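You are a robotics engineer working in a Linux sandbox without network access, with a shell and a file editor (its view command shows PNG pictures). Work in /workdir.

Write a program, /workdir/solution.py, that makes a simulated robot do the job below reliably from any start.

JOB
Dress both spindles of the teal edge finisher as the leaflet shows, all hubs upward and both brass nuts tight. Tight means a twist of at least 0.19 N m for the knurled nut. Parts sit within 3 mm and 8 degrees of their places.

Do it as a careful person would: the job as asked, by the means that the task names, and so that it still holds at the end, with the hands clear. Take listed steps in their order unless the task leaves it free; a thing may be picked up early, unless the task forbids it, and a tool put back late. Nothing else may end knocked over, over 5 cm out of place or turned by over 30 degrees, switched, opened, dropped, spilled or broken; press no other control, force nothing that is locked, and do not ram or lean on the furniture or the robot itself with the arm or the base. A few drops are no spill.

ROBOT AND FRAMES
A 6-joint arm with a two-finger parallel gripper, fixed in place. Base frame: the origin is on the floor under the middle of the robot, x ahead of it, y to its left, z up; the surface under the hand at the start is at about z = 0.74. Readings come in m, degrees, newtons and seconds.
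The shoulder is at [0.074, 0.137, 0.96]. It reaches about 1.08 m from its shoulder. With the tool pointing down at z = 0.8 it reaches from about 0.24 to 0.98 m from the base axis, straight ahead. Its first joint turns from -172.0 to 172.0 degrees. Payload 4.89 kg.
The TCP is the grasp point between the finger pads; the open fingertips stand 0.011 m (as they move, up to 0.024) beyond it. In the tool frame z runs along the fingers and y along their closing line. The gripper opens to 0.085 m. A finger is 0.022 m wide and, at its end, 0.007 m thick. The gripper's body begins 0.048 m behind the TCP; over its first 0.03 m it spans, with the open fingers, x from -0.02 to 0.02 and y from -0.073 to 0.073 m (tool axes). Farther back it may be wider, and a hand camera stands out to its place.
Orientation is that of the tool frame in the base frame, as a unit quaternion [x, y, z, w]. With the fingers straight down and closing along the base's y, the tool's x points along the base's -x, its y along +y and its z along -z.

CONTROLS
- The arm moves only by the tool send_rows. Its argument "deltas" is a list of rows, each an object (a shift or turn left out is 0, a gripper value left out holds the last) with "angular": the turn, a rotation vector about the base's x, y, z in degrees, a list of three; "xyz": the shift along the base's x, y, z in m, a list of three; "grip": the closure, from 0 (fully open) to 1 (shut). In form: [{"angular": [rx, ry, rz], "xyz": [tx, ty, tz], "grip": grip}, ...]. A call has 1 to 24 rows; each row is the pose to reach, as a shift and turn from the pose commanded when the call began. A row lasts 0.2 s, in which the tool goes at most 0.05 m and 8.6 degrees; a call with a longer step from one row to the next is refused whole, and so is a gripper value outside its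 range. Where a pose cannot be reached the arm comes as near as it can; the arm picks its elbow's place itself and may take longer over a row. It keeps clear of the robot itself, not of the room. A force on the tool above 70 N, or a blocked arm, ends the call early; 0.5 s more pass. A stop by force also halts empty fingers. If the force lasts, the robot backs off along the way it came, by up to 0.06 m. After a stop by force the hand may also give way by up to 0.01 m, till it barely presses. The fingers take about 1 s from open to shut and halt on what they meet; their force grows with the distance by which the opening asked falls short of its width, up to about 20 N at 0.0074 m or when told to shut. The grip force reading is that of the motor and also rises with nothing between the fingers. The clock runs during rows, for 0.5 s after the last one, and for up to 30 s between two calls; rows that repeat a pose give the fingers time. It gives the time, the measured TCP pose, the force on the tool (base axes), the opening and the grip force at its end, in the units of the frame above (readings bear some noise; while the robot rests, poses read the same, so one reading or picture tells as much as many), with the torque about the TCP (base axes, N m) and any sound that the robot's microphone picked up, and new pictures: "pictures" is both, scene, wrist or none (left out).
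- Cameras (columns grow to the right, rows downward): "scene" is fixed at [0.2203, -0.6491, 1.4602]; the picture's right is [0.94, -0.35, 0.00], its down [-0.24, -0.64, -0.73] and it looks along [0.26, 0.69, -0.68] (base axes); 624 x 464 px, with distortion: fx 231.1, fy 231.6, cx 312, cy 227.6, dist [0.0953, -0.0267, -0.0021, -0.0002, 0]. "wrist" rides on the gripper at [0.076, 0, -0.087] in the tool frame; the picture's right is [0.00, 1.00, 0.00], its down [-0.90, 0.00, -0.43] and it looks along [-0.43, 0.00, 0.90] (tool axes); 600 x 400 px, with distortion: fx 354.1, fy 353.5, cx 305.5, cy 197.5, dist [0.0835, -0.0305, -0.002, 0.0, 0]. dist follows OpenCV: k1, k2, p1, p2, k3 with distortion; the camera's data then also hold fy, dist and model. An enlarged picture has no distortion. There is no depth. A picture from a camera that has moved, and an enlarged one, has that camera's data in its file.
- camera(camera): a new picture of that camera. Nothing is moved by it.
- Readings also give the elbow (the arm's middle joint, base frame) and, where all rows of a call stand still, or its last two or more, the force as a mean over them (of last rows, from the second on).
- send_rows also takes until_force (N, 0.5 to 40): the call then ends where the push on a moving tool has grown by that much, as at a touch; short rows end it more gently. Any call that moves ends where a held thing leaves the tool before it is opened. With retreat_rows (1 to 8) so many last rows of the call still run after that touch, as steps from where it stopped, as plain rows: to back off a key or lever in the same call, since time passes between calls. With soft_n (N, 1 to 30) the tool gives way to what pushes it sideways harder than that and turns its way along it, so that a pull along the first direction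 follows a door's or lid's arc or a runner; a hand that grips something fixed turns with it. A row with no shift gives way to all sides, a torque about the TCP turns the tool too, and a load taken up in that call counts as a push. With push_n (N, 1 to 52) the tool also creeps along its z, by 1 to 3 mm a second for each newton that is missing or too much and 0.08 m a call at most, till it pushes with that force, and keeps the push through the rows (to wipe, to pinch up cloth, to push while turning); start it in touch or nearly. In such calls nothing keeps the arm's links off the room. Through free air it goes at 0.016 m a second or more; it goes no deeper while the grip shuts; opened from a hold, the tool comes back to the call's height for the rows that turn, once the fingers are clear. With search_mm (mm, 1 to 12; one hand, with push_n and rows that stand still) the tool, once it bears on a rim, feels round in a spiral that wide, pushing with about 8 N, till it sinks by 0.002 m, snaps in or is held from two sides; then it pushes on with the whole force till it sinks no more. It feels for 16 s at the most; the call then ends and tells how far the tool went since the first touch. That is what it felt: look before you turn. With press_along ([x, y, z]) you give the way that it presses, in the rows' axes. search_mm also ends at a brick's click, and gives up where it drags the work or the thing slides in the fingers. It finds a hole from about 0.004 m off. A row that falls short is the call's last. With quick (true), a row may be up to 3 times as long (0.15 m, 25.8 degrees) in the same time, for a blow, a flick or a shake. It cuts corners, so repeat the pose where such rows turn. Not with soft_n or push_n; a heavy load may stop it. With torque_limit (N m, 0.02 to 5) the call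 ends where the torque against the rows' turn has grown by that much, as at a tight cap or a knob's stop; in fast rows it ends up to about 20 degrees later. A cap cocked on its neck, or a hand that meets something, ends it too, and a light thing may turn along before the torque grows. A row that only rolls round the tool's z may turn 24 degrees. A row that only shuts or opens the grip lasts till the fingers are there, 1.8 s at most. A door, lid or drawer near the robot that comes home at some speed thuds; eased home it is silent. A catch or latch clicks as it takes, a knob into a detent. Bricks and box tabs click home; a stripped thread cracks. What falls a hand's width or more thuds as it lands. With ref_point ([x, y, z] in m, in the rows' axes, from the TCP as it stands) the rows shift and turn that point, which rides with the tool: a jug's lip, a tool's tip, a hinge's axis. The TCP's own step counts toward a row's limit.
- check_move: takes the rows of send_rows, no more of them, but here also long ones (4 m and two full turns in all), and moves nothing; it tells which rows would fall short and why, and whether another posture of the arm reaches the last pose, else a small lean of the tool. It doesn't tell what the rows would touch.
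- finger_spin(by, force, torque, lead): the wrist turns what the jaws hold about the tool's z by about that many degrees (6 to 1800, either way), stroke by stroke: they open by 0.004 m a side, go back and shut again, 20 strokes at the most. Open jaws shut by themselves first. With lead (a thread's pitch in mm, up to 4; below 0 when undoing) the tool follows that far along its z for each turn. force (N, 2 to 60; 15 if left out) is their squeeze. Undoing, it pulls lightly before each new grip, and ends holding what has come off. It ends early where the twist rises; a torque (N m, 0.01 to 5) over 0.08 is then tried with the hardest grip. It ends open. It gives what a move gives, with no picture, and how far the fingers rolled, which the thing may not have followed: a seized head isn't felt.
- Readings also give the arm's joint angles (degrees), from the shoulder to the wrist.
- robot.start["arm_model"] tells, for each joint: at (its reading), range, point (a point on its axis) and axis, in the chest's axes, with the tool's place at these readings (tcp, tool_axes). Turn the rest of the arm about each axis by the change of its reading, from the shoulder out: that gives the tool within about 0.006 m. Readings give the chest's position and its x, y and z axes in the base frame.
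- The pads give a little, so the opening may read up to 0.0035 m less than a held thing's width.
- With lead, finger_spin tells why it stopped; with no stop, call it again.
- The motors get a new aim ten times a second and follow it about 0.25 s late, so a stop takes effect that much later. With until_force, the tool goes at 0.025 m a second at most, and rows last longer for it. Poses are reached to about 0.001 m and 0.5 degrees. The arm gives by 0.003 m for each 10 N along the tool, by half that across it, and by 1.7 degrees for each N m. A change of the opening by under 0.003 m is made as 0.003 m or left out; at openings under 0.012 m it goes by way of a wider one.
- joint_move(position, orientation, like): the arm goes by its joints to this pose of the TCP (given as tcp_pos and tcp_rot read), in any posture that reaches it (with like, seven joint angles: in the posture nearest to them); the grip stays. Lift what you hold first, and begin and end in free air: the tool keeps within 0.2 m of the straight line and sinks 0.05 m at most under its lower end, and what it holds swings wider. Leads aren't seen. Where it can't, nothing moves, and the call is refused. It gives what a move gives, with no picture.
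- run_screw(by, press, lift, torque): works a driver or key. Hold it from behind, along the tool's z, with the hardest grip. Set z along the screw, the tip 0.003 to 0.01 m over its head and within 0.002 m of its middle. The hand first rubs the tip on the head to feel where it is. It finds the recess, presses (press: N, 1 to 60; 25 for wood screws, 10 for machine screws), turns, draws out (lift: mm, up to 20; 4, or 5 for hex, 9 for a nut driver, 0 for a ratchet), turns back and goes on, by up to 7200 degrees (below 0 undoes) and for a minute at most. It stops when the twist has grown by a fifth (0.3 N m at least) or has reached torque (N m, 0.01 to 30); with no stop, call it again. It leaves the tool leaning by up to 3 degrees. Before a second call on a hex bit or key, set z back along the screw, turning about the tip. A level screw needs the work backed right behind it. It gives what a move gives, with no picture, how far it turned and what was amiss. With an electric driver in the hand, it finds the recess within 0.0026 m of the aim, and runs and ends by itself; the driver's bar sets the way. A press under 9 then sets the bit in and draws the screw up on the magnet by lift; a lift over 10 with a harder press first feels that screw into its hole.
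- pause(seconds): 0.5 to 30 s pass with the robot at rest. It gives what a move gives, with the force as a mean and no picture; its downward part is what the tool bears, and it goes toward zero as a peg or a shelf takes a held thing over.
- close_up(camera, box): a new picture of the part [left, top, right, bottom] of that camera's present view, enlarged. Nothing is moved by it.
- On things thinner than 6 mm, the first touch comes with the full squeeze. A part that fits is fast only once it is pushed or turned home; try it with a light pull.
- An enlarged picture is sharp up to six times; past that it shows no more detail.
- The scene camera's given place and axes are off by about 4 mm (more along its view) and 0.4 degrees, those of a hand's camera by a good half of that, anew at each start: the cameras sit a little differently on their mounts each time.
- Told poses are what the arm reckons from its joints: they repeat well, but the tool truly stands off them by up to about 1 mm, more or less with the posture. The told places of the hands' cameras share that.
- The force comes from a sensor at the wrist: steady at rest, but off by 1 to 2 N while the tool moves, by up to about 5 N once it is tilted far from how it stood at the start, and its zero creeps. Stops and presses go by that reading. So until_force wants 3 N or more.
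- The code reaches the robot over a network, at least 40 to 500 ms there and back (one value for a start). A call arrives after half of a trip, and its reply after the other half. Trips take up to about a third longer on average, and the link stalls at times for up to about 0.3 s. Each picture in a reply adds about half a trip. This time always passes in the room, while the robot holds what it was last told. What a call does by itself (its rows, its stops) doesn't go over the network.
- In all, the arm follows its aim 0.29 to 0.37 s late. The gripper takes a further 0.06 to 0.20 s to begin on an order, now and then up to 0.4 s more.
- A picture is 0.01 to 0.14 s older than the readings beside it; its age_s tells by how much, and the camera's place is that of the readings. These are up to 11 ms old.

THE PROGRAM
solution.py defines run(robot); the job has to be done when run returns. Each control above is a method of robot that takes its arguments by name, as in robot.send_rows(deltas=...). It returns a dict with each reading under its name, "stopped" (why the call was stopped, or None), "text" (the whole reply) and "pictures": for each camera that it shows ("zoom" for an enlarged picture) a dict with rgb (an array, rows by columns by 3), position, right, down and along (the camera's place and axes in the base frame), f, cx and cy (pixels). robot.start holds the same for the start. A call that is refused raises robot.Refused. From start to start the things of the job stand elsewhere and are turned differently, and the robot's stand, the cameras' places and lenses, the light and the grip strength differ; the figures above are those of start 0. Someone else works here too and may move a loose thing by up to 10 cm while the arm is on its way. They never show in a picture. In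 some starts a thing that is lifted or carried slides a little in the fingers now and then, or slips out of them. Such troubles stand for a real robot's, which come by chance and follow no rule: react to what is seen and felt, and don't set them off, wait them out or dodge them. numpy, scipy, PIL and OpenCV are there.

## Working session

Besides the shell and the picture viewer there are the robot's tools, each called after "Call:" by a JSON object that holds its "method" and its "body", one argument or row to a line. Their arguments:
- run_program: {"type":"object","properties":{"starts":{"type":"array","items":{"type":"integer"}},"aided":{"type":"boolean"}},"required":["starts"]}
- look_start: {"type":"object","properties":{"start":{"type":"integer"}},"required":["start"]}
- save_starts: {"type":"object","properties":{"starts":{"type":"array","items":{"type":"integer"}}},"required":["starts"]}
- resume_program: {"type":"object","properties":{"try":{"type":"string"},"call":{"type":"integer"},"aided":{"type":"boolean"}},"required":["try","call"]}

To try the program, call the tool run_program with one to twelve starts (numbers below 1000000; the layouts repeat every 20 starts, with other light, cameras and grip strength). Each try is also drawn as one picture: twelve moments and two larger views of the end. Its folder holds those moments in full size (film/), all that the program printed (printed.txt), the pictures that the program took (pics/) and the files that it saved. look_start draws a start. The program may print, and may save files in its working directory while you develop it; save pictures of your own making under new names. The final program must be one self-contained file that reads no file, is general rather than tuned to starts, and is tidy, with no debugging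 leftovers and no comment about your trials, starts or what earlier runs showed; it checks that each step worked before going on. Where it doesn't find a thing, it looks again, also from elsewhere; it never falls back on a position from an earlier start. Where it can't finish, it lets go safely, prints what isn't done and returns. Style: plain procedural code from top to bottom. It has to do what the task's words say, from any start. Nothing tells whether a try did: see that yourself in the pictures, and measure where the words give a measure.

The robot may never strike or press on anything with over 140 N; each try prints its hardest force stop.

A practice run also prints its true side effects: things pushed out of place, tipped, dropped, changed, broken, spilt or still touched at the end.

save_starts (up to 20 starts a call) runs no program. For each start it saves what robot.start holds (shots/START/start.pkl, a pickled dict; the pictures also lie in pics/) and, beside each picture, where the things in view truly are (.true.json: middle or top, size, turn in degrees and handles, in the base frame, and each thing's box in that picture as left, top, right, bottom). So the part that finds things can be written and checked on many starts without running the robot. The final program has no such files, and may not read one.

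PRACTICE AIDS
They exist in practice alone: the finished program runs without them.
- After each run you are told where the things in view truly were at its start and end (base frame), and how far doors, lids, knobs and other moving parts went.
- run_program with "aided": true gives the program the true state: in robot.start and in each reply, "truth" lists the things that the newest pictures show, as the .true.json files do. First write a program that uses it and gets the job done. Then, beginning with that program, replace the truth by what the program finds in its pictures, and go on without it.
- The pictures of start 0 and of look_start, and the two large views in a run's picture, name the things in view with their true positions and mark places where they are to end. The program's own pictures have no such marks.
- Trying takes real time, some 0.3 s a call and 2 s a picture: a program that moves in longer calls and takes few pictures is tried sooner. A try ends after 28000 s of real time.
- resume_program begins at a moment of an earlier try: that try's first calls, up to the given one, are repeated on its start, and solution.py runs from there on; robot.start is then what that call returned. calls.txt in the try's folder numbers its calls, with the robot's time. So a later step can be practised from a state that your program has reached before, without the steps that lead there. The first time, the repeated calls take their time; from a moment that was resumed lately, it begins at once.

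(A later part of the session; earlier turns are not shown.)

Call:
{"method": "run_program", "body": {
  "starts": [13007,13039,13052,13073,13094,13115,13136,13157,13178,13188,13211,13226],
  "aided": false
}}

```text
start 13007: the program ran to its end; ended at 1681 s after 556 calls; force stops 0; side effects: none; picture: runs/063_start13007/film.png
truly, at the start (base frame, m): steel flange middle [0.818, 0.384, 0.747], turned 138.0 degrees; bristle wheel middle [0.792, 0.26, 0.755], turned -33.0 degrees; grooved burnisher middle [0.643, 0.17, 0.754], turned 122.0 degrees; steel flange middle [0.653, 0.026, 0.747], turned 125.0 degrees; cotton wheel middle [0.957, -0.488, 0.754], turned 90.0 degrees; felt wheel middle [0.99, -0.177, 0.753], turned 34.0 degrees; spacer middle [0.734, -0.511, 0.746], turned 66.0 degrees; knurled nut middle [0.785, 0.146, 0.748], turned 171.0 degrees; knurled nut middle [0.909, -0.08, 0.748], turned -82.0 degrees
truly, at the end (base frame, m): bristle wheel middle [0.817, 0.024, 0.831], turned -31.0 degrees; grooved burnisher middle [0.817, 0.025, 0.86], turned 90.0 degrees; cotton wheel middle [0.817, -0.126, 0.83], turned 90.0 degrees; felt wheel middle [0.817, -0.125, 0.857], turned 90.0 degrees; spacer middle [0.817, -0.125, 0.876], turned 90.0 degrees; knurled nut middle [0.817, 0.025, 0.882], turned -117.0 degrees; knurled nut middle [0.817, -0.125, 0.89], turned -104.0 degrees
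Trying again: stopped in row 5: the held thing left the tool; the commanded pose is now the measured one
Trying again: stopped in row 5: the held thing left the tool; the commanded pose is now the measured one
Trying again: stopped in row 4: the held thing left the tool; the commanded pose is now the measured one
Trying again: stopped in row 4: the held thing left the tool; the commanded pose is now the measured one
Trying again: stopped in row 6: the held thing left the tool; the commanded pose is now the measured one
Both spindles are dressed and both nuts are tight.

start 13039: the program ran to its end; ended at 1013 s after 317 calls; force stops 0; side effects: none; picture: runs/063_start13039/film.png
truly, at the start (base frame, m): steel flange middle [0.945, -0.049, 0.747], turned 116.0 degrees; bristle wheel middle [0.737, 0.096, 0.755], turned -112.0 degrees; grooved burnisher middle [0.748, 0.218, 0.754], turned 43.0 degrees; steel flange middle [0.678, -0.16, 0.747], turned 53.0 degrees; cotton wheel middle [0.837, -0.379, 0.754], turned 98.0 degrees; felt wheel middle [0.695, -0.328, 0.753], turned -145.0 degrees; spacer middle [0.71, -0.464, 0.746], turned 121.0 degrees; knurled nut middle [0.774, 0.365, 0.748], turned -145.0 degrees; knurled nut middle [0.921, -0.165, 0.748], turned 125.0 degrees
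truly, at the end (base frame, m): bristle wheel middle [0.817, -0.025, 0.831], turned -150.0 degrees; grooved burnisher middle [0.817, -0.026, 0.86], turned 30.0 degrees; cotton wheel middle [0.817, -0.176, 0.83], turned 90.0 degrees; felt wheel middle [0.817, -0.175, 0.857], turned -150.0 degrees; spacer middle [0.817, -0.175, 0.876], turned 150.0 degrees; knurled nut middle [0.817, -0.025, 0.882], turned -165.0 degrees; knurled nut middle [0.817, -0.175, 0.891], turned -67.0 degrees
Trying again: the nut is not between the fingers
Both spindles are dressed and both nuts are tight.

start 13052: the program ran to its end; ended at 1032 s after 343 calls; force stops 0; side effects: none; picture: runs/063_start13052/film.png
truly, at the start (base frame, m): steel flange middle [0.612, 0.418, 0.747], turned 111.0 degrees; bristle wheel middle [0.621, -0.038, 0.755], turned 128.0 degrees; grooved burnisher middle [0.647, 0.132, 0.754], turned -132.0 degrees; steel flange middle [0.687, -0.271, 0.747], turned -83.0 degrees; cotton wheel middle [0.875, -0.38, 0.754], turned 126.0 degrees; felt wheel middle [0.891, -0.192, 0.753], turned 131.0 degrees; spacer middle [0.773, -0.228, 0.746], turned 114.0 degrees; knurled nut middle [0.568, 0.113, 0.748], turned 22.0 degrees; knurled nut middle [0.585, -0.359, 0.748], turned 157.0 degrees
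truly, at the end (base frame, m): bristle wheel middle [0.767, 0.075, 0.831], turned 150.0 degrees; grooved burnisher middle [0.767, 0.075, 0.86], turned -150.0 degrees; cotton wheel middle [0.767, -0.075, 0.83], turned 150.0 degrees; felt wheel middle [0.767, -0.075, 0.857], turned 150.0 degrees; spacer middle [0.767, -0.075, 0.876], turned 150.0 degrees; knurled nut middle [0.767, 0.075, 0.882], turned 17.0 degrees; knurled nut middle [0.767, -0.075, 0.891], turned -174.0 degrees
Trying again: the flange is not between the fingers
Trying again: stopped in row 6: the held thing left the tool; the commanded pose is now the measured one
Both spindles are dressed and both nuts are tight.

start 13073: the program ran to its end; ended at 804 s after 256 calls; force stops 0; side effects: none; picture: runs/063_start13073/film.png
truly, at the start (base frame, m): steel flange middle [0.867, 0.181, 0.747], turned -114.0 degrees; bristle wheel middle [0.805, 0.343, 0.755], turned 51.0 degrees; grooved burnisher middle [0.619, 0.386, 0.754], turned 159.0 degrees; steel flange middle [0.664, -0.225, 0.747], turned 51.0 degrees; cotton wheel middle [0.885, -0.011, 0.754], turned -166.0 degrees; felt wheel middle [0.544, -0.045, 0.753], turned 142.0 degrees; spacer middle [0.758, -0.264, 0.746], turned -106.0 degrees; knurled nut middle [0.592, 0.076, 0.748], turned -46.0 degrees; knurled nut middle [0.545, -0.198, 0.748], turned -175.0 degrees
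truly, at the end (base frame, m): bristle wheel middle [0.717, 0.075, 0.831], turned 30.0 degrees; grooved burnisher middle [0.717, 0.075, 0.86], turned 150.0 degrees; cotton wheel middle [0.717, -0.075, 0.83], turned -150.0 degrees; felt wheel middle [0.717, -0.075, 0.857], turned 150.0 degrees; spacer middle [0.717, -0.075, 0.876], turned -90.0 degrees; knurled nut middle [0.717, 0.075, 0.882], turned -43.0 degrees; knurled nut middle [0.717, -0.075, 0.89], turned -159.0 degrees
Both spindles are dressed and both nuts are tight.

start 13094: the program ran to its end; ended at 1125 s after 369 calls; force stops 0; side effects: none; picture: runs/063_start13094/film.png
truly, at the start (base frame, m): steel flange middle [0.595, 0.365, 0.747], turned 66.0 degrees; bristle wheel middle [0.848, 0.23, 0.755], turned 11.0 degrees; grooved burnisher middle [0.849, 0.348, 0.754], turned -35.0 degrees; steel flange middle [0.738, -0.534, 0.747], turned 89.0 degrees; cotton wheel middle [0.856, -0.347, 0.754], turned -105.0 degrees; felt wheel middle [0.943, -0.029, 0.753], turned 68.0 degrees; spacer middle [0.547, -0.066, 0.746], turned -6.0 degrees; knurled nut middle [0.619, 0.008, 0.748], turned 73.0 degrees; knurled nut middle [0.61, -0.398, 0.748], turned 154.0 degrees
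truly, at the end (base frame, m): bristle wheel middle [0.767, 0.025, 0.831], turned -30.0 degrees; grooved burnisher middle [0.767, 0.025, 0.86], turned -30.0 degrees; cotton wheel middle [0.767, -0.125, 0.83], turned -90.0 degrees; felt wheel middle [0.767, -0.125, 0.857], turned 30.0 degrees; spacer middle [0.767, -0.125, 0.876], turned -30.0 degrees; knurled nut middle [0.767, 0.025, 0.882], turned 78.0 degrees; knurled nut middle [0.767, -0.125, 0.891], turned -174.0 degrees
Trying again: stopped in row 8: the held thing left the tool; the commanded pose is now the measured one
Trying again: stopped in row 5: the held thing left the tool; the commanded pose is now the measured one
Both spindles are dressed and both nuts are tight.

start 13115: the program ran to its end; ended at 880 s after 256 calls; force stops 0; side effects: none; picture: runs/063_start13115/film.png
truly, at the start (base frame, m): steel flange middle [0.879, 0.015, 0.747], turned -95.0 degrees; bristle wheel middle [0.744, 0.311, 0.755], turned 27.0 degrees; grooved burnisher middle [0.854, 0.179, 0.754], turned 29.0 degrees; steel flange middle [0.74, -0.214, 0.747], turned -15.0 degrees; cotton wheel middle [0.709, -0.418, 0.754], turned 167.0 degrees; felt wheel middle [0.502, -0.1, 0.753], turned -136.0 degrees; spacer middle [0.81, -0.222, 0.746], turned -92.0 degrees; knurled nut middle [0.567, 0.188, 0.748], turned 149.0 degrees; knurled nut middle [0.648, 0.02, 0.748], turned -84.0 degrees
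truly, at the end (base frame, m): bristle wheel middle [0.767, 0.075, 0.831], turned 30.0 degrees; grooved burnisher middle [0.767, 0.075, 0.86], turned 30.0 degrees; cotton wheel middle [0.767, -0.076, 0.83], turned -150.0 degrees; felt wheel middle [0.767, -0.076, 0.857], turned -150.0 degrees; spacer middle [0.767, -0.075, 0.876], turned -90.0 degrees; knurled nut middle [0.767, -0.075, 0.891], turned 127.0 degrees; knurled nut middle [0.767, 0.075, 0.882], turned -76.0 degrees
Both spindles are dressed and both nuts are tight.

start 13136: the program ran to its end; ended at 1145 s after 395 calls; force stops 0; side effects: none; picture: runs/063_start13136/film.png
truly, at the start (base frame, m): steel flange middle [0.64, -0.011, 0.747], turned -52.0 degrees; bristle wheel middle [0.75, 0.203, 0.755], turned -155.0 degrees; grooved burnisher middle [0.686, 0.316, 0.754], turned -2.0 degrees; steel flange middle [0.677, -0.467, 0.747], turned -79.0 degrees; cotton wheel middle [0.554, -0.14, 0.754], turned -66.0 degrees; felt wheel middle [0.916, -0.176, 0.753], turned 50.0 degrees; spacer middle [0.746, -0.231, 0.746], turned 16.0 degrees; knurled nut middle [0.929, -0.009, 0.748], turned -180.0 degrees; knurled nut middle [0.671, -0.386, 0.748], turned 69.0 degrees
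truly, at the end (base frame, m): bristle wheel middle [0.767, 0.025, 0.831], turned -150.0 degrees; grooved burnisher middle [0.767, 0.025, 0.86], turned -30.0 degrees; cotton wheel middle [0.767, -0.125, 0.83], turned -90.0 degrees; felt wheel middle [0.767, -0.125, 0.857], turned 30.0 degrees; spacer middle [0.767, -0.125, 0.876], turned -30.0 degrees; knurled nut middle [0.767, 0.025, 0.882], turned -167.0 degrees; knurled nut middle [0.767, -0.125, 0.891], turned 101.0 degrees
Trying again: stopped in row 8: the held thing left the tool; the commanded pose is now the measured one
Trying again: stopped in row 8: the held thing left the tool; the commanded pose is now the measured one
Trying again: stopped in row 9: the held thing left the tool; the commanded pose is now the measured one
Both spindles are dressed and both nuts are tight.

start 13157: the program ran to its end; ended at 944 s after 297 calls; force stops 0; side effects: none; picture: runs/063_start13157/film.png
truly, at the start (base frame, m): steel flange middle [0.587, 0.007, 0.747], turned 169.0 degrees; bristle wheel middle [0.551, 0.171, 0.755], turned 58.0 degrees; grooved burnisher middle [0.652, 0.347, 0.754], turned 37.0 degrees; steel flange middle [0.624, -0.323, 0.747], turned 30.0 degrees; cotton wheel middle [0.961, -0.341, 0.754], turned 171.0 degrees; felt wheel middle [0.553, -0.114, 0.753], turned -48.0 degrees; spacer middle [0.841, -0.185, 0.746], turned 66.0 degrees; knurled nut middle [0.921, 0.094, 0.748], turned -73.0 degrees; knurled nut middle [0.76, -0.232, 0.748], turned 15.0 degrees
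truly, at the end (base frame, m): bristle wheel middle [0.767, 0.075, 0.831], turned 30.0 degrees; grooved burnisher middle [0.767, 0.075, 0.86], turned 30.0 degrees; cotton wheel middle [0.767, -0.075, 0.83], turned -150.0 degrees; felt wheel middle [0.767, -0.075, 0.857], turned -30.0 degrees; spacer middle [0.767, -0.075, 0.876], turned 150.0 degrees; knurled nut middle [0.767, -0.075, 0.891], turned -107.0 degrees; knurled nut middle [0.767, 0.075, 0.882], turned 49.0 degrees
Trying again: the bristle wheel is not between the fingers
Both spindles are dressed and both nuts are tight.

start 13178: the program ran to its end; ended at 897 s after 304 calls; force stops 0; side effects: none; picture: runs/063_start13178/film.png
truly, at the start (base frame, m): steel flange middle [0.531, -0.055, 0.747], turned 23.0 degrees; bristle wheel middle [0.591, 0.293, 0.755], turned -144.0 degrees; grooved burnisher middle [0.795, -0.017, 0.754], turned -175.0 degrees; steel flange middle [0.495, 0.126, 0.747], turned -64.0 degrees; cotton wheel middle [0.493, -0.222, 0.754], turned -158.0 degrees; felt wheel middle [0.787, -0.15, 0.753], turned 3.0 degrees; spacer middle [0.635, -0.38, 0.746], turned 53.0 degrees; knurled nut middle [0.7, 0.327, 0.748], turned -92.0 degrees; knurled nut middle [0.882, -0.074, 0.748], turned -158.0 degrees; leaflet middle [0.904, 0.348, 0.873], turned -99.0 degrees
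truly, at the end (base frame, m): bristle wheel middle [0.667, 0.075, 0.831], turned -150.0 degrees; grooved burnisher middle [0.667, 0.074, 0.86], turned -150.0 degrees; cotton wheel middle [0.667, -0.075, 0.83], turned -150.0 degrees; felt wheel middle [0.667, -0.075, 0.857], turned 30.0 degrees; spacer middle [0.667, -0.076, 0.876], turned 90.0 degrees; knurled nut middle [0.667, 0.075, 0.882], turned -100.0 degrees; knurled nut middle [0.667, -0.075, 0.891], turned -159.0 degrees
Trying again: stopped in row 4: the held thing left the tool; the commanded pose is now the measured one
Both spindles are dressed and both nuts are tight.

start 13188: the program ran to its end; ended at 990 s after 312 calls; force stops 0; side effects: none; picture: runs/063_start13188/film.png
truly, at the start (base frame, m): steel flange middle [0.798, 0.189, 0.747], turned 94.0 degrees; bristle wheel middle [0.603, 0.019, 0.755], turned -61.0 degrees; grooved burnisher middle [0.772, 0.316, 0.754], turned -43.0 degrees; steel flange middle [0.911, -0.525, 0.747], turned -11.0 degrees; cotton wheel middle [0.964, -0.325, 0.754], turned -59.0 degrees; felt wheel middle [0.569, -0.405, 0.753], turned 118.0 degrees; spacer middle [0.763, -0.373, 0.746], turned 87.0 degrees; knurled nut middle [0.701, -0.175, 0.748], turned -67.0 degrees; knurled nut middle [0.706, -0.251, 0.748], turned 137.0 degrees
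truly, at the end (base frame, m): bristle wheel middle [0.817, -0.025, 0.831], turned -90.0 degrees; grooved burnisher middle [0.817, -0.025, 0.86], turned -90.0 degrees; cotton wheel middle [0.817, -0.175, 0.83], turned -29.0 degrees; felt wheel middle [0.817, -0.175, 0.857], turned 150.0 degrees; spacer middle [0.817, -0.175, 0.876], turned 90.0 degrees; knurled nut middle [0.817, -0.175, 0.891], turned -69.0 degrees; knurled nut middle [0.817, -0.025, 0.882], turned 153.0 degrees; leaflet middle [1.007, 0.14, 0.873], turned -82.0 degrees
Trying again: the hand met something on its way down
Trying again: the hand met something on its way down
Both spindles are dressed and both nuts are tight.

start 13211: the program ran to its end; ended at 1149 s after 382 calls; force stops 0; side effects: none; picture: runs/063_start13211/film.png
truly, at the start (base frame, m): steel flange middle [0.882, 0.302, 0.747], turned 141.0 degrees; bristle wheel middle [0.767, 0.247, 0.755], turned -107.0 degrees; grooved burnisher middle [0.57, -0.091, 0.754], turned 62.0 degrees; steel flange middle [0.704, -0.084, 0.747], turned 10.0 degrees; cotton wheel middle [0.922, -0.381, 0.754], turned -79.0 degrees; felt wheel middle [0.677, -0.346, 0.753], turned 47.0 degrees; spacer middle [0.647, -0.545, 0.746], turned -179.0 degrees; knurled nut middle [0.948, -0.103, 0.748], turned 6.0 degrees; knurled nut middle [0.72, -0.185, 0.748], turned -101.0 degrees
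truly, at the end (base frame, m): bristle wheel middle [0.817, -0.025, 0.831], turned -150.0 degrees; grooved burnisher middle [0.817, -0.026, 0.86], turned 30.0 degrees; cotton wheel middle [0.817, -0.175, 0.83], turned -90.0 degrees; felt wheel middle [0.817, -0.175, 0.857], turned 90.0 degrees; spacer middle [0.817, -0.175, 0.876], turned -150.0 degrees; knurled nut middle [0.817, -0.175, 0.891], turned 155.0 degrees; knurled nut middle [0.817, -0.025, 0.882], turned -88.0 degrees
Trying again: stopped in row 5: the held thing left the tool; the commanded pose is now the measured one
Both spindles are dressed and both nuts are tight.

start 13226: the program ran to its end; ended at 1173 s after 392 calls; force stops 0; side effects: none; picture: runs/063_start13226/film.png
truly, at the start (base frame, m): steel flange middle [0.643, -0.08, 0.747], turned -24.0 degrees; bristle wheel middle [0.865, 0.102, 0.755], turned 28.0 degrees; grooved burnisher middle [0.702, 0.122, 0.754], turned 145.0 degrees; steel flange middle [0.983, -0.215, 0.747], turned 140.0 degrees; cotton wheel middle [0.705, -0.518, 0.754], turned 160.0 degrees; felt wheel middle [0.637, -0.367, 0.753], turned 71.0 degrees; spacer middle [0.594, -0.21, 0.746], turned 38.0 degrees; knurled nut middle [0.833, 0.263, 0.748], turned -146.0 degrees; knurled nut middle [0.53, -0.388, 0.748], turned -62.0 degrees
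truly, at the end (base frame, m): bristle wheel middle [0.767, -0.075, 0.831], turned 30.0 degrees; grooved burnisher middle [0.767, -0.075, 0.86], turned 150.0 degrees; cotton wheel middle [0.767, -0.225, 0.83], turned -150.0 degrees; felt wheel middle [0.767, -0.225, 0.857], turned 90.0 degrees; spacer middle [0.767, -0.225, 0.876], turned 30.0 degrees; knurled nut middle [0.767, -0.225, 0.891], turned -115.0 degrees; knurled nut middle [0.767, -0.075, 0.882], turned -22.0 degrees
Trying again: stopped in row 5: the held thing left the tool; the commanded pose is now the measured one
Trying again: stopped in row 9: the held thing left the tool; the commanded pose is now the measured one
Both spindles are dressed and both nuts are tight.
```

Call:
{"method": "run_program", "body": {
  "starts": [14000,14021,14042,14063,14084,14105,14129,14150],
  "aided": false
}}

```text
start 14000: the program ran to its end; ended at 911 s after 305 calls; force stops 0; side effects: none; picture: runs/064_start14000/film.png
truly, at the start (base frame, m): steel flange middle [0.669, 0.329, 0.747], turned 99.0 degrees; bristle wheel middle [0.792, 0.291, 0.755], turned 97.0 degrees; grooved burnisher middle [0.508, 0.22, 0.754], turned -126.0 degrees; steel flange middle [0.862, 0.051, 0.747], turned 63.0 degrees; cotton wheel middle [0.509, -0.079, 0.754], turned 144.0 degrees; felt wheel middle [0.64, -0.257, 0.753], turned 19.0 degrees; spacer middle [0.839, -0.142, 0.746], turned -151.0 degrees; knurled nut middle [0.774, 0.468, 0.748], turned -72.0 degrees; knurled nut middle [0.57, 0.051, 0.748], turned 68.0 degrees
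truly, at the end (base frame, m): bristle wheel middle [0.717, 0.125, 0.831], turned 90.0 degrees; grooved burnisher middle [0.717, 0.125, 0.86], turned -150.0 degrees; cotton wheel middle [0.717, -0.025, 0.83], turned 150.0 degrees; felt wheel middle [0.717, -0.025, 0.857], turned 30.0 degrees; spacer middle [0.717, -0.025, 0.876], turned -150.0 degrees; knurled nut middle [0.717, 0.125, 0.882], turned -85.0 degrees; knurled nut middle [0.717, -0.025, 0.891], turned 68.0 degrees
Trying again: stopped in row 4: the held thing left the tool; the commanded pose is now the measured one
Both spindles are dressed and both nuts are tight.

start 14021: the program ran to its end; ended at 1247 s after 464 calls; force stops 0; side effects: none; picture: runs/064_start14021/film.png
truly, at the start (base frame, m): steel flange middle [0.544, 0.062, 0.747], turned 3.0 degrees; bristle wheel middle [0.694, 0.087, 0.755], turned -19.0 degrees; grooved burnisher middle [0.584, 0.305, 0.754], turned -106.0 degrees; steel flange middle [0.47, -0.588, 0.747], turned 153.0 degrees; cotton wheel middle [0.859, -0.47, 0.754], turned -92.0 degrees; felt wheel middle [0.382, -0.141, 0.753], turned 101.0 degrees; spacer middle [0.845, -0.329, 0.746], turned -21.0 degrees; knurled nut middle [0.362, 0.109, 0.748], turned -161.0 degrees; knurled nut middle [0.522, -0.5, 0.748], turned 139.0 degrees
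truly, at the end (base frame, m): bristle wheel middle [0.617, -0.075, 0.831], turned -30.0 degrees; grooved burnisher middle [0.617, -0.075, 0.86], turned -150.0 degrees; cotton wheel middle [0.617, -0.225, 0.83], turned -93.0 degrees; felt wheel middle [0.617, -0.225, 0.857], turned 90.0 degrees; spacer middle [0.617, -0.225, 0.876], turned -30.0 degrees; knurled nut middle [0.617, -0.225, 0.891], turned 163.0 degrees; knurled nut middle [0.617, -0.075, 0.882], turned -175.0 degrees
Trying again: stopped in row 6: the held thing left the tool; the commanded pose is now the measured one
Trying again: stopped in row 7: the held thing left the tool; the commanded pose is now the measured one
Trying again: stopped in row 8: the held thing left the tool; the commanded pose is now the measured one
Trying again: stopped in row 1: the held thing left the tool; the commanded pose is now the measured one
Both spindles are dressed and both nuts are tight.

start 14042: the program ran to its end; ended at 992 s after 350 calls; force stops 0; side effects: none; picture: runs/064_start14042/film.png
truly, at the start (base frame, m): steel flange middle [0.575, -0.056, 0.747], turned 68.0 degrees; bristle wheel middle [0.786, 0.361, 0.755], turned 129.0 degrees; grooved burnisher middle [0.517, 0.087, 0.754], turned -159.0 degrees; steel flange middle [0.903, -0.027, 0.747], turned 87.0 degrees; cotton wheel middle [0.665, -0.432, 0.754], turned 64.0 degrees; felt wheel middle [0.866, -0.194, 0.753], turned -97.0 degrees; spacer middle [0.675, -0.262, 0.746], turned 176.0 degrees; knurled nut middle [0.624, 0.242, 0.748], turned 33.0 degrees; knurled nut middle [0.661, -0.187, 0.748], turned 173.0 degrees
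truly, at the end (base frame, m): bristle wheel middle [0.717, 0.075, 0.831], turned 90.0 degrees; grooved burnisher middle [0.717, 0.075, 0.86], turned -150.0 degrees; cotton wheel middle [0.717, -0.075, 0.83], turned 90.0 degrees; felt wheel middle [0.717, -0.075, 0.857], turned -90.0 degrees; spacer middle [0.717, -0.075, 0.876], turned -150.0 degrees; knurled nut middle [0.717, -0.075, 0.891], turned 8.0 degrees; knurled nut middle [0.717, 0.075, 0.882], turned 119.0 degrees
Trying again: stopped in row 6: the held thing left the tool; the commanded pose is now the measured one
Trying again: stopped in row 8: the held thing left the tool; the commanded pose is now the measured one
Both spindles are dressed and both nuts are tight.

start 14063: the program ran to its end; ended at 814 s after 256 calls; force stops 0; side effects: none; picture: runs/064_start14063/film.png
truly, at the start (base frame, m): steel flange middle [0.666, 0.318, 0.747], turned -108.0 degrees; bristle wheel middle [0.785, 0.298, 0.755], turned -163.0 degrees; grooved burnisher middle [0.604, 0.152, 0.754], turned 39.0 degrees; steel flange middle [0.538, -0.311, 0.747], turned 62.0 degrees; cotton wheel middle [0.763, -0.286, 0.754], turned -15.0 degrees; felt wheel middle [0.93, -0.042, 0.753], turned 32.0 degrees; spacer middle [0.549, -0.18, 0.746], turned -146.0 degrees; knurled nut middle [0.801, 0.197, 0.748], turned 12.0 degrees; knurled nut middle [0.621, -0.144, 0.748], turned 138.0 degrees
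truly, at the end (base frame, m): bristle wheel middle [0.767, 0.025, 0.831], turned 149.0 degrees; grooved burnisher middle [0.767, 0.025, 0.86], turned 29.0 degrees; cotton wheel middle [0.767, -0.125, 0.83], turned -30.0 degrees; felt wheel middle [0.767, -0.125, 0.857], turned 29.0 degrees; spacer middle [0.767, -0.125, 0.876], turned -151.0 degrees; knurled nut middle [0.767, 0.025, 0.882], turned 12.0 degrees; knurled nut middle [0.767, -0.125, 0.891], turned 148.0 degrees
Both spindles are dressed and both nuts are tight.

start 14084: the program ran to its end; ended at 918 s after 274 calls; force stops 0; side effects: none; picture: runs/064_start14084/film.png
truly, at the start (base frame, m): steel flange middle [0.853, 0.039, 0.747], turned -133.0 degrees; bristle wheel middle [0.508, 0.052, 0.755], turned -110.0 degrees; grooved burnisher middle [0.721, 0.368, 0.754], turned 173.0 degrees; steel flange middle [0.557, -0.08, 0.747], turned -66.0 degrees; cotton wheel middle [0.827, -0.466, 0.754], turned -38.0 degrees; felt wheel middle [0.872, -0.137, 0.753], turned 179.0 degrees; spacer middle [0.512, -0.322, 0.746], turned -79.0 degrees; knurled nut middle [0.635, 0.228, 0.748], turned -114.0 degrees; knurled nut middle [0.599, -0.17, 0.748], turned -164.0 degrees
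truly, at the end (base frame, m): bristle wheel middle [0.717, 0.075, 0.831], turned -90.0 degrees; grooved burnisher middle [0.717, 0.075, 0.86], turned 150.0 degrees; cotton wheel middle [0.717, -0.075, 0.83], turned -30.0 degrees; felt wheel middle [0.717, -0.075, 0.857], turned -150.0 degrees; spacer middle [0.717, -0.075, 0.876], turned -30.0 degrees; knurled nut middle [0.717, -0.075, 0.891], turned -137.0 degrees; knurled nut middle [0.717, 0.075, 0.882], turned -131.0 degrees
Both spindles are dressed and both nuts are tight.

start 14105: the program ran to its end; ended at 876 s after 282 calls; force stops 0; side effects: none; picture: runs/064_start14105/film.png
truly, at the start (base frame, m): steel flange middle [0.564, -0.042, 0.747], turned -102.0 degrees; bristle wheel middle [0.635, 0.374, 0.755], turned -43.0 degrees; grooved burnisher middle [0.589, 0.085, 0.754], turned -46.0 degrees; steel flange middle [0.918, -0.014, 0.747], turned -45.0 degrees; cotton wheel middle [0.572, -0.189, 0.754], turned 97.0 degrees; felt wheel middle [0.881, -0.208, 0.753], turned -14.0 degrees; spacer middle [0.609, -0.429, 0.746], turned -163.0 degrees; knurled nut middle [0.767, 0.445, 0.748], turned -168.0 degrees; knurled nut middle [0.699, -0.267, 0.748], turned 121.0 degrees
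truly, at the end (base frame, m): bristle wheel middle [0.767, 0.075, 0.831], turned -90.0 degrees; grooved burnisher middle [0.767, 0.075, 0.86], turned -30.0 degrees; cotton wheel middle [0.767, -0.075, 0.83], turned 90.0 degrees; felt wheel middle [0.767, -0.075, 0.857], turned -30.0 degrees; spacer middle [0.767, -0.075, 0.876], turned -150.0 degrees; knurled nut middle [0.767, -0.075, 0.891], turned 160.0 degrees; knurled nut middle [0.767, 0.075, 0.882], turned 156.0 degrees
Trying again: the hand met something on its way down
Both spindles are dressed and both nuts are tight.

start 14129: the program ran to its end; ended at 1118 s after 369 calls; force stops 0; side effects: none; picture: runs/064_start14129/film.png
truly, at the start (base frame, m): steel flange middle [0.586, -0.079, 0.747], turned 6.0 degrees; bristle wheel middle [0.589, 0.106, 0.755], turned 162.0 degrees; grooved burnisher middle [0.71, 0.09, 0.754], turned -39.0 degrees; steel flange middle [0.582, -0.438, 0.747], turned -97.0 degrees; cotton wheel middle [0.587, -0.209, 0.754], turned -9.0 degrees; felt wheel middle [0.779, -0.593, 0.753], turned 110.0 degrees; spacer middle [0.52, -0.355, 0.746], turned -162.0 degrees; knurled nut middle [0.719, 0.178, 0.748], turned 51.0 degrees; knurled nut middle [0.8, -0.327, 0.748], turned -83.0 degrees
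truly, at the end (base frame, m): bristle wheel middle [0.717, -0.075, 0.831], turned 150.0 degrees; grooved burnisher middle [0.717, -0.075, 0.86], turned -30.0 degrees; cotton wheel middle [0.717, -0.225, 0.83], turned -30.0 degrees; felt wheel middle [0.717, -0.225, 0.857], turned 150.0 degrees; spacer middle [0.717, -0.225, 0.876], turned -150.0 degrees; knurled nut middle [0.717, -0.225, 0.891], turned 50.0 degrees; knurled nut middle [0.717, -0.075, 0.882], turned -73.0 degrees
Trying again: stopped in row 9: the held thing left the tool; the commanded pose is now the measured one
Trying again: stopped in row 12: the held thing left the tool; the commanded pose is now the measured one
Both spindles are dressed and both nuts are tight.

start 14150: the program ran to its end; ended at 951 s after 256 calls; force stops 0; side effects: none; picture: runs/064_start14150/film.png
truly, at the start (base frame, m): steel flange middle [0.589, 0.325, 0.747], turned 151.0 degrees; bristle wheel middle [0.58, 0.1, 0.755], turned -97.0 degrees; grooved burnisher middle [0.665, 0.454, 0.754], turned -37.0 degrees; steel flange middle [0.598, -0.122, 0.747], turned 172.0 degrees; cotton wheel middle [0.696, -0.485, 0.754], turned -92.0 degrees; felt wheel middle [0.687, -0.294, 0.753], turned -97.0 degrees; spacer middle [0.57, -0.324, 0.746], turned 101.0 degrees; knurled nut middle [0.531, 0.22, 0.748], turned 48.0 degrees; knurled nut middle [0.583, -0.013, 0.748], turned -164.0 degrees
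truly, at the end (base frame, m): bristle wheel middle [0.717, 0.075, 0.831], turned -90.0 degrees; grooved burnisher middle [0.717, 0.075, 0.86], turned -90.0 degrees; cotton wheel middle [0.717, -0.075, 0.83], turned -90.0 degrees; felt wheel middle [0.717, -0.075, 0.857], turned -90.0 degrees; spacer middle [0.717, -0.075, 0.876], turned 150.0 degrees; knurled nut middle [0.717, 0.075, 0.882], turned 33.0 degrees; knurled nut middle [0.717, -0.075, 0.891], turned -162.0 degrees
Both spindles are dressed and both nuts are tight.
```

```bash
cd /workdir; cmp solution.py dev/main_v12.py && echo final_in_place; for d in runs/063_* runs/064_*; do cmp -s $d/solution.py solution.py || echo differs $d; done; cat runs/063_*/printed.txt runs/064_*/printed.txt | sed -E 's/row [0-9]+/row N/; s/the (flange|nut|spacer|burnisher|[a-z]+ wheel) /the PART /' | cut -c1-80 | sort | uniq -c; echo tries with slips: $(grep -l "left the tool" runs/063_*/printed.txt runs/064_*/printed.txt | wc -l)
```

```text
final_in_place
     20 Both spindles are dressed and both nuts are tight.
     24 Trying again: stopped in row N: the held thing left the tool; the commanded pose
      3 Trying again: the PART is not between the fingers
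      3 Trying again: the hand met something on its way down
tries with slips: 11
```

View /workdir/runs/064_start14021/film.png

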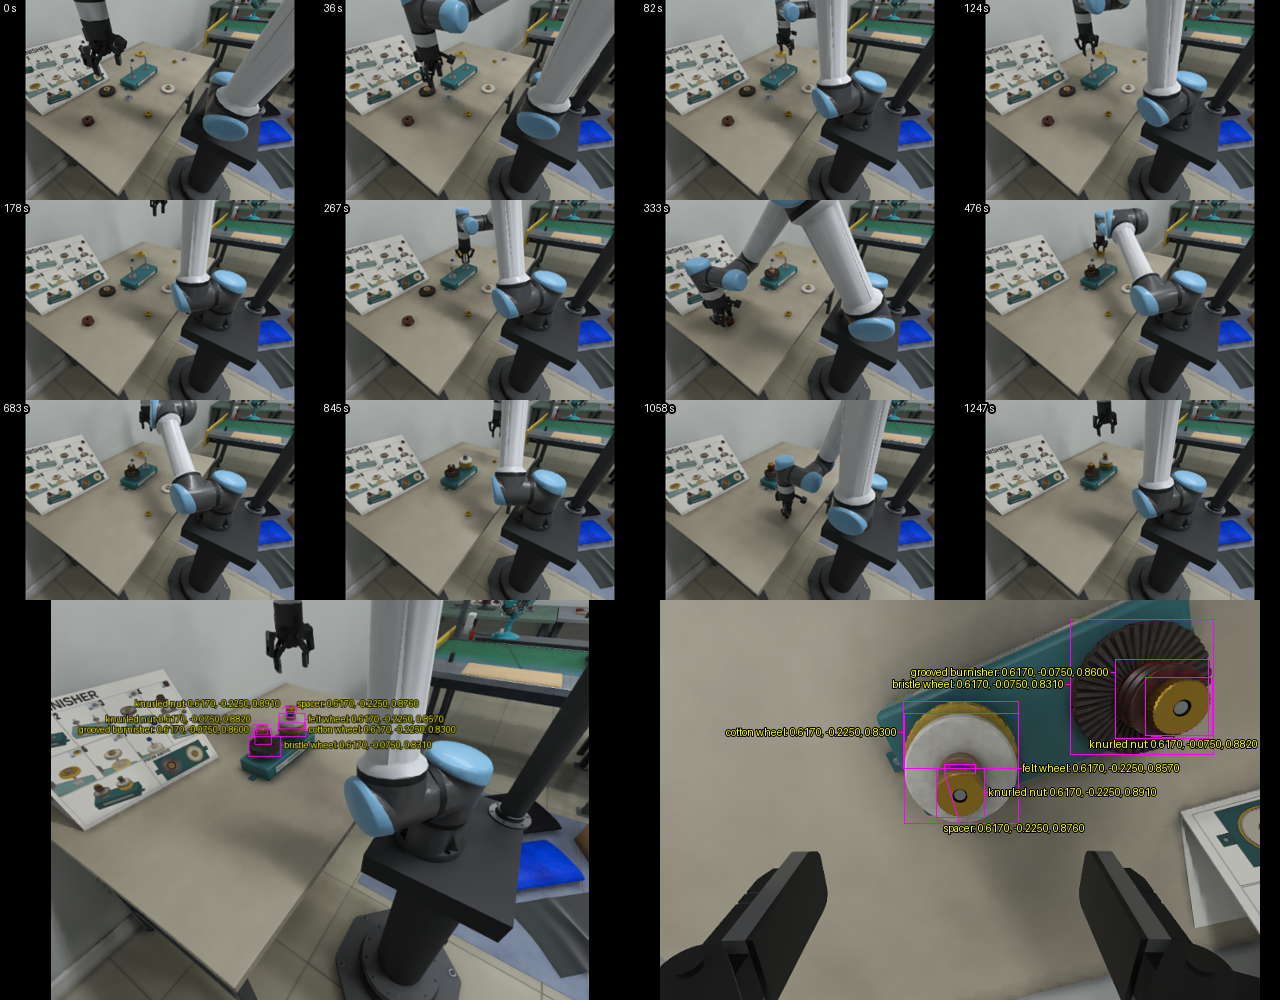

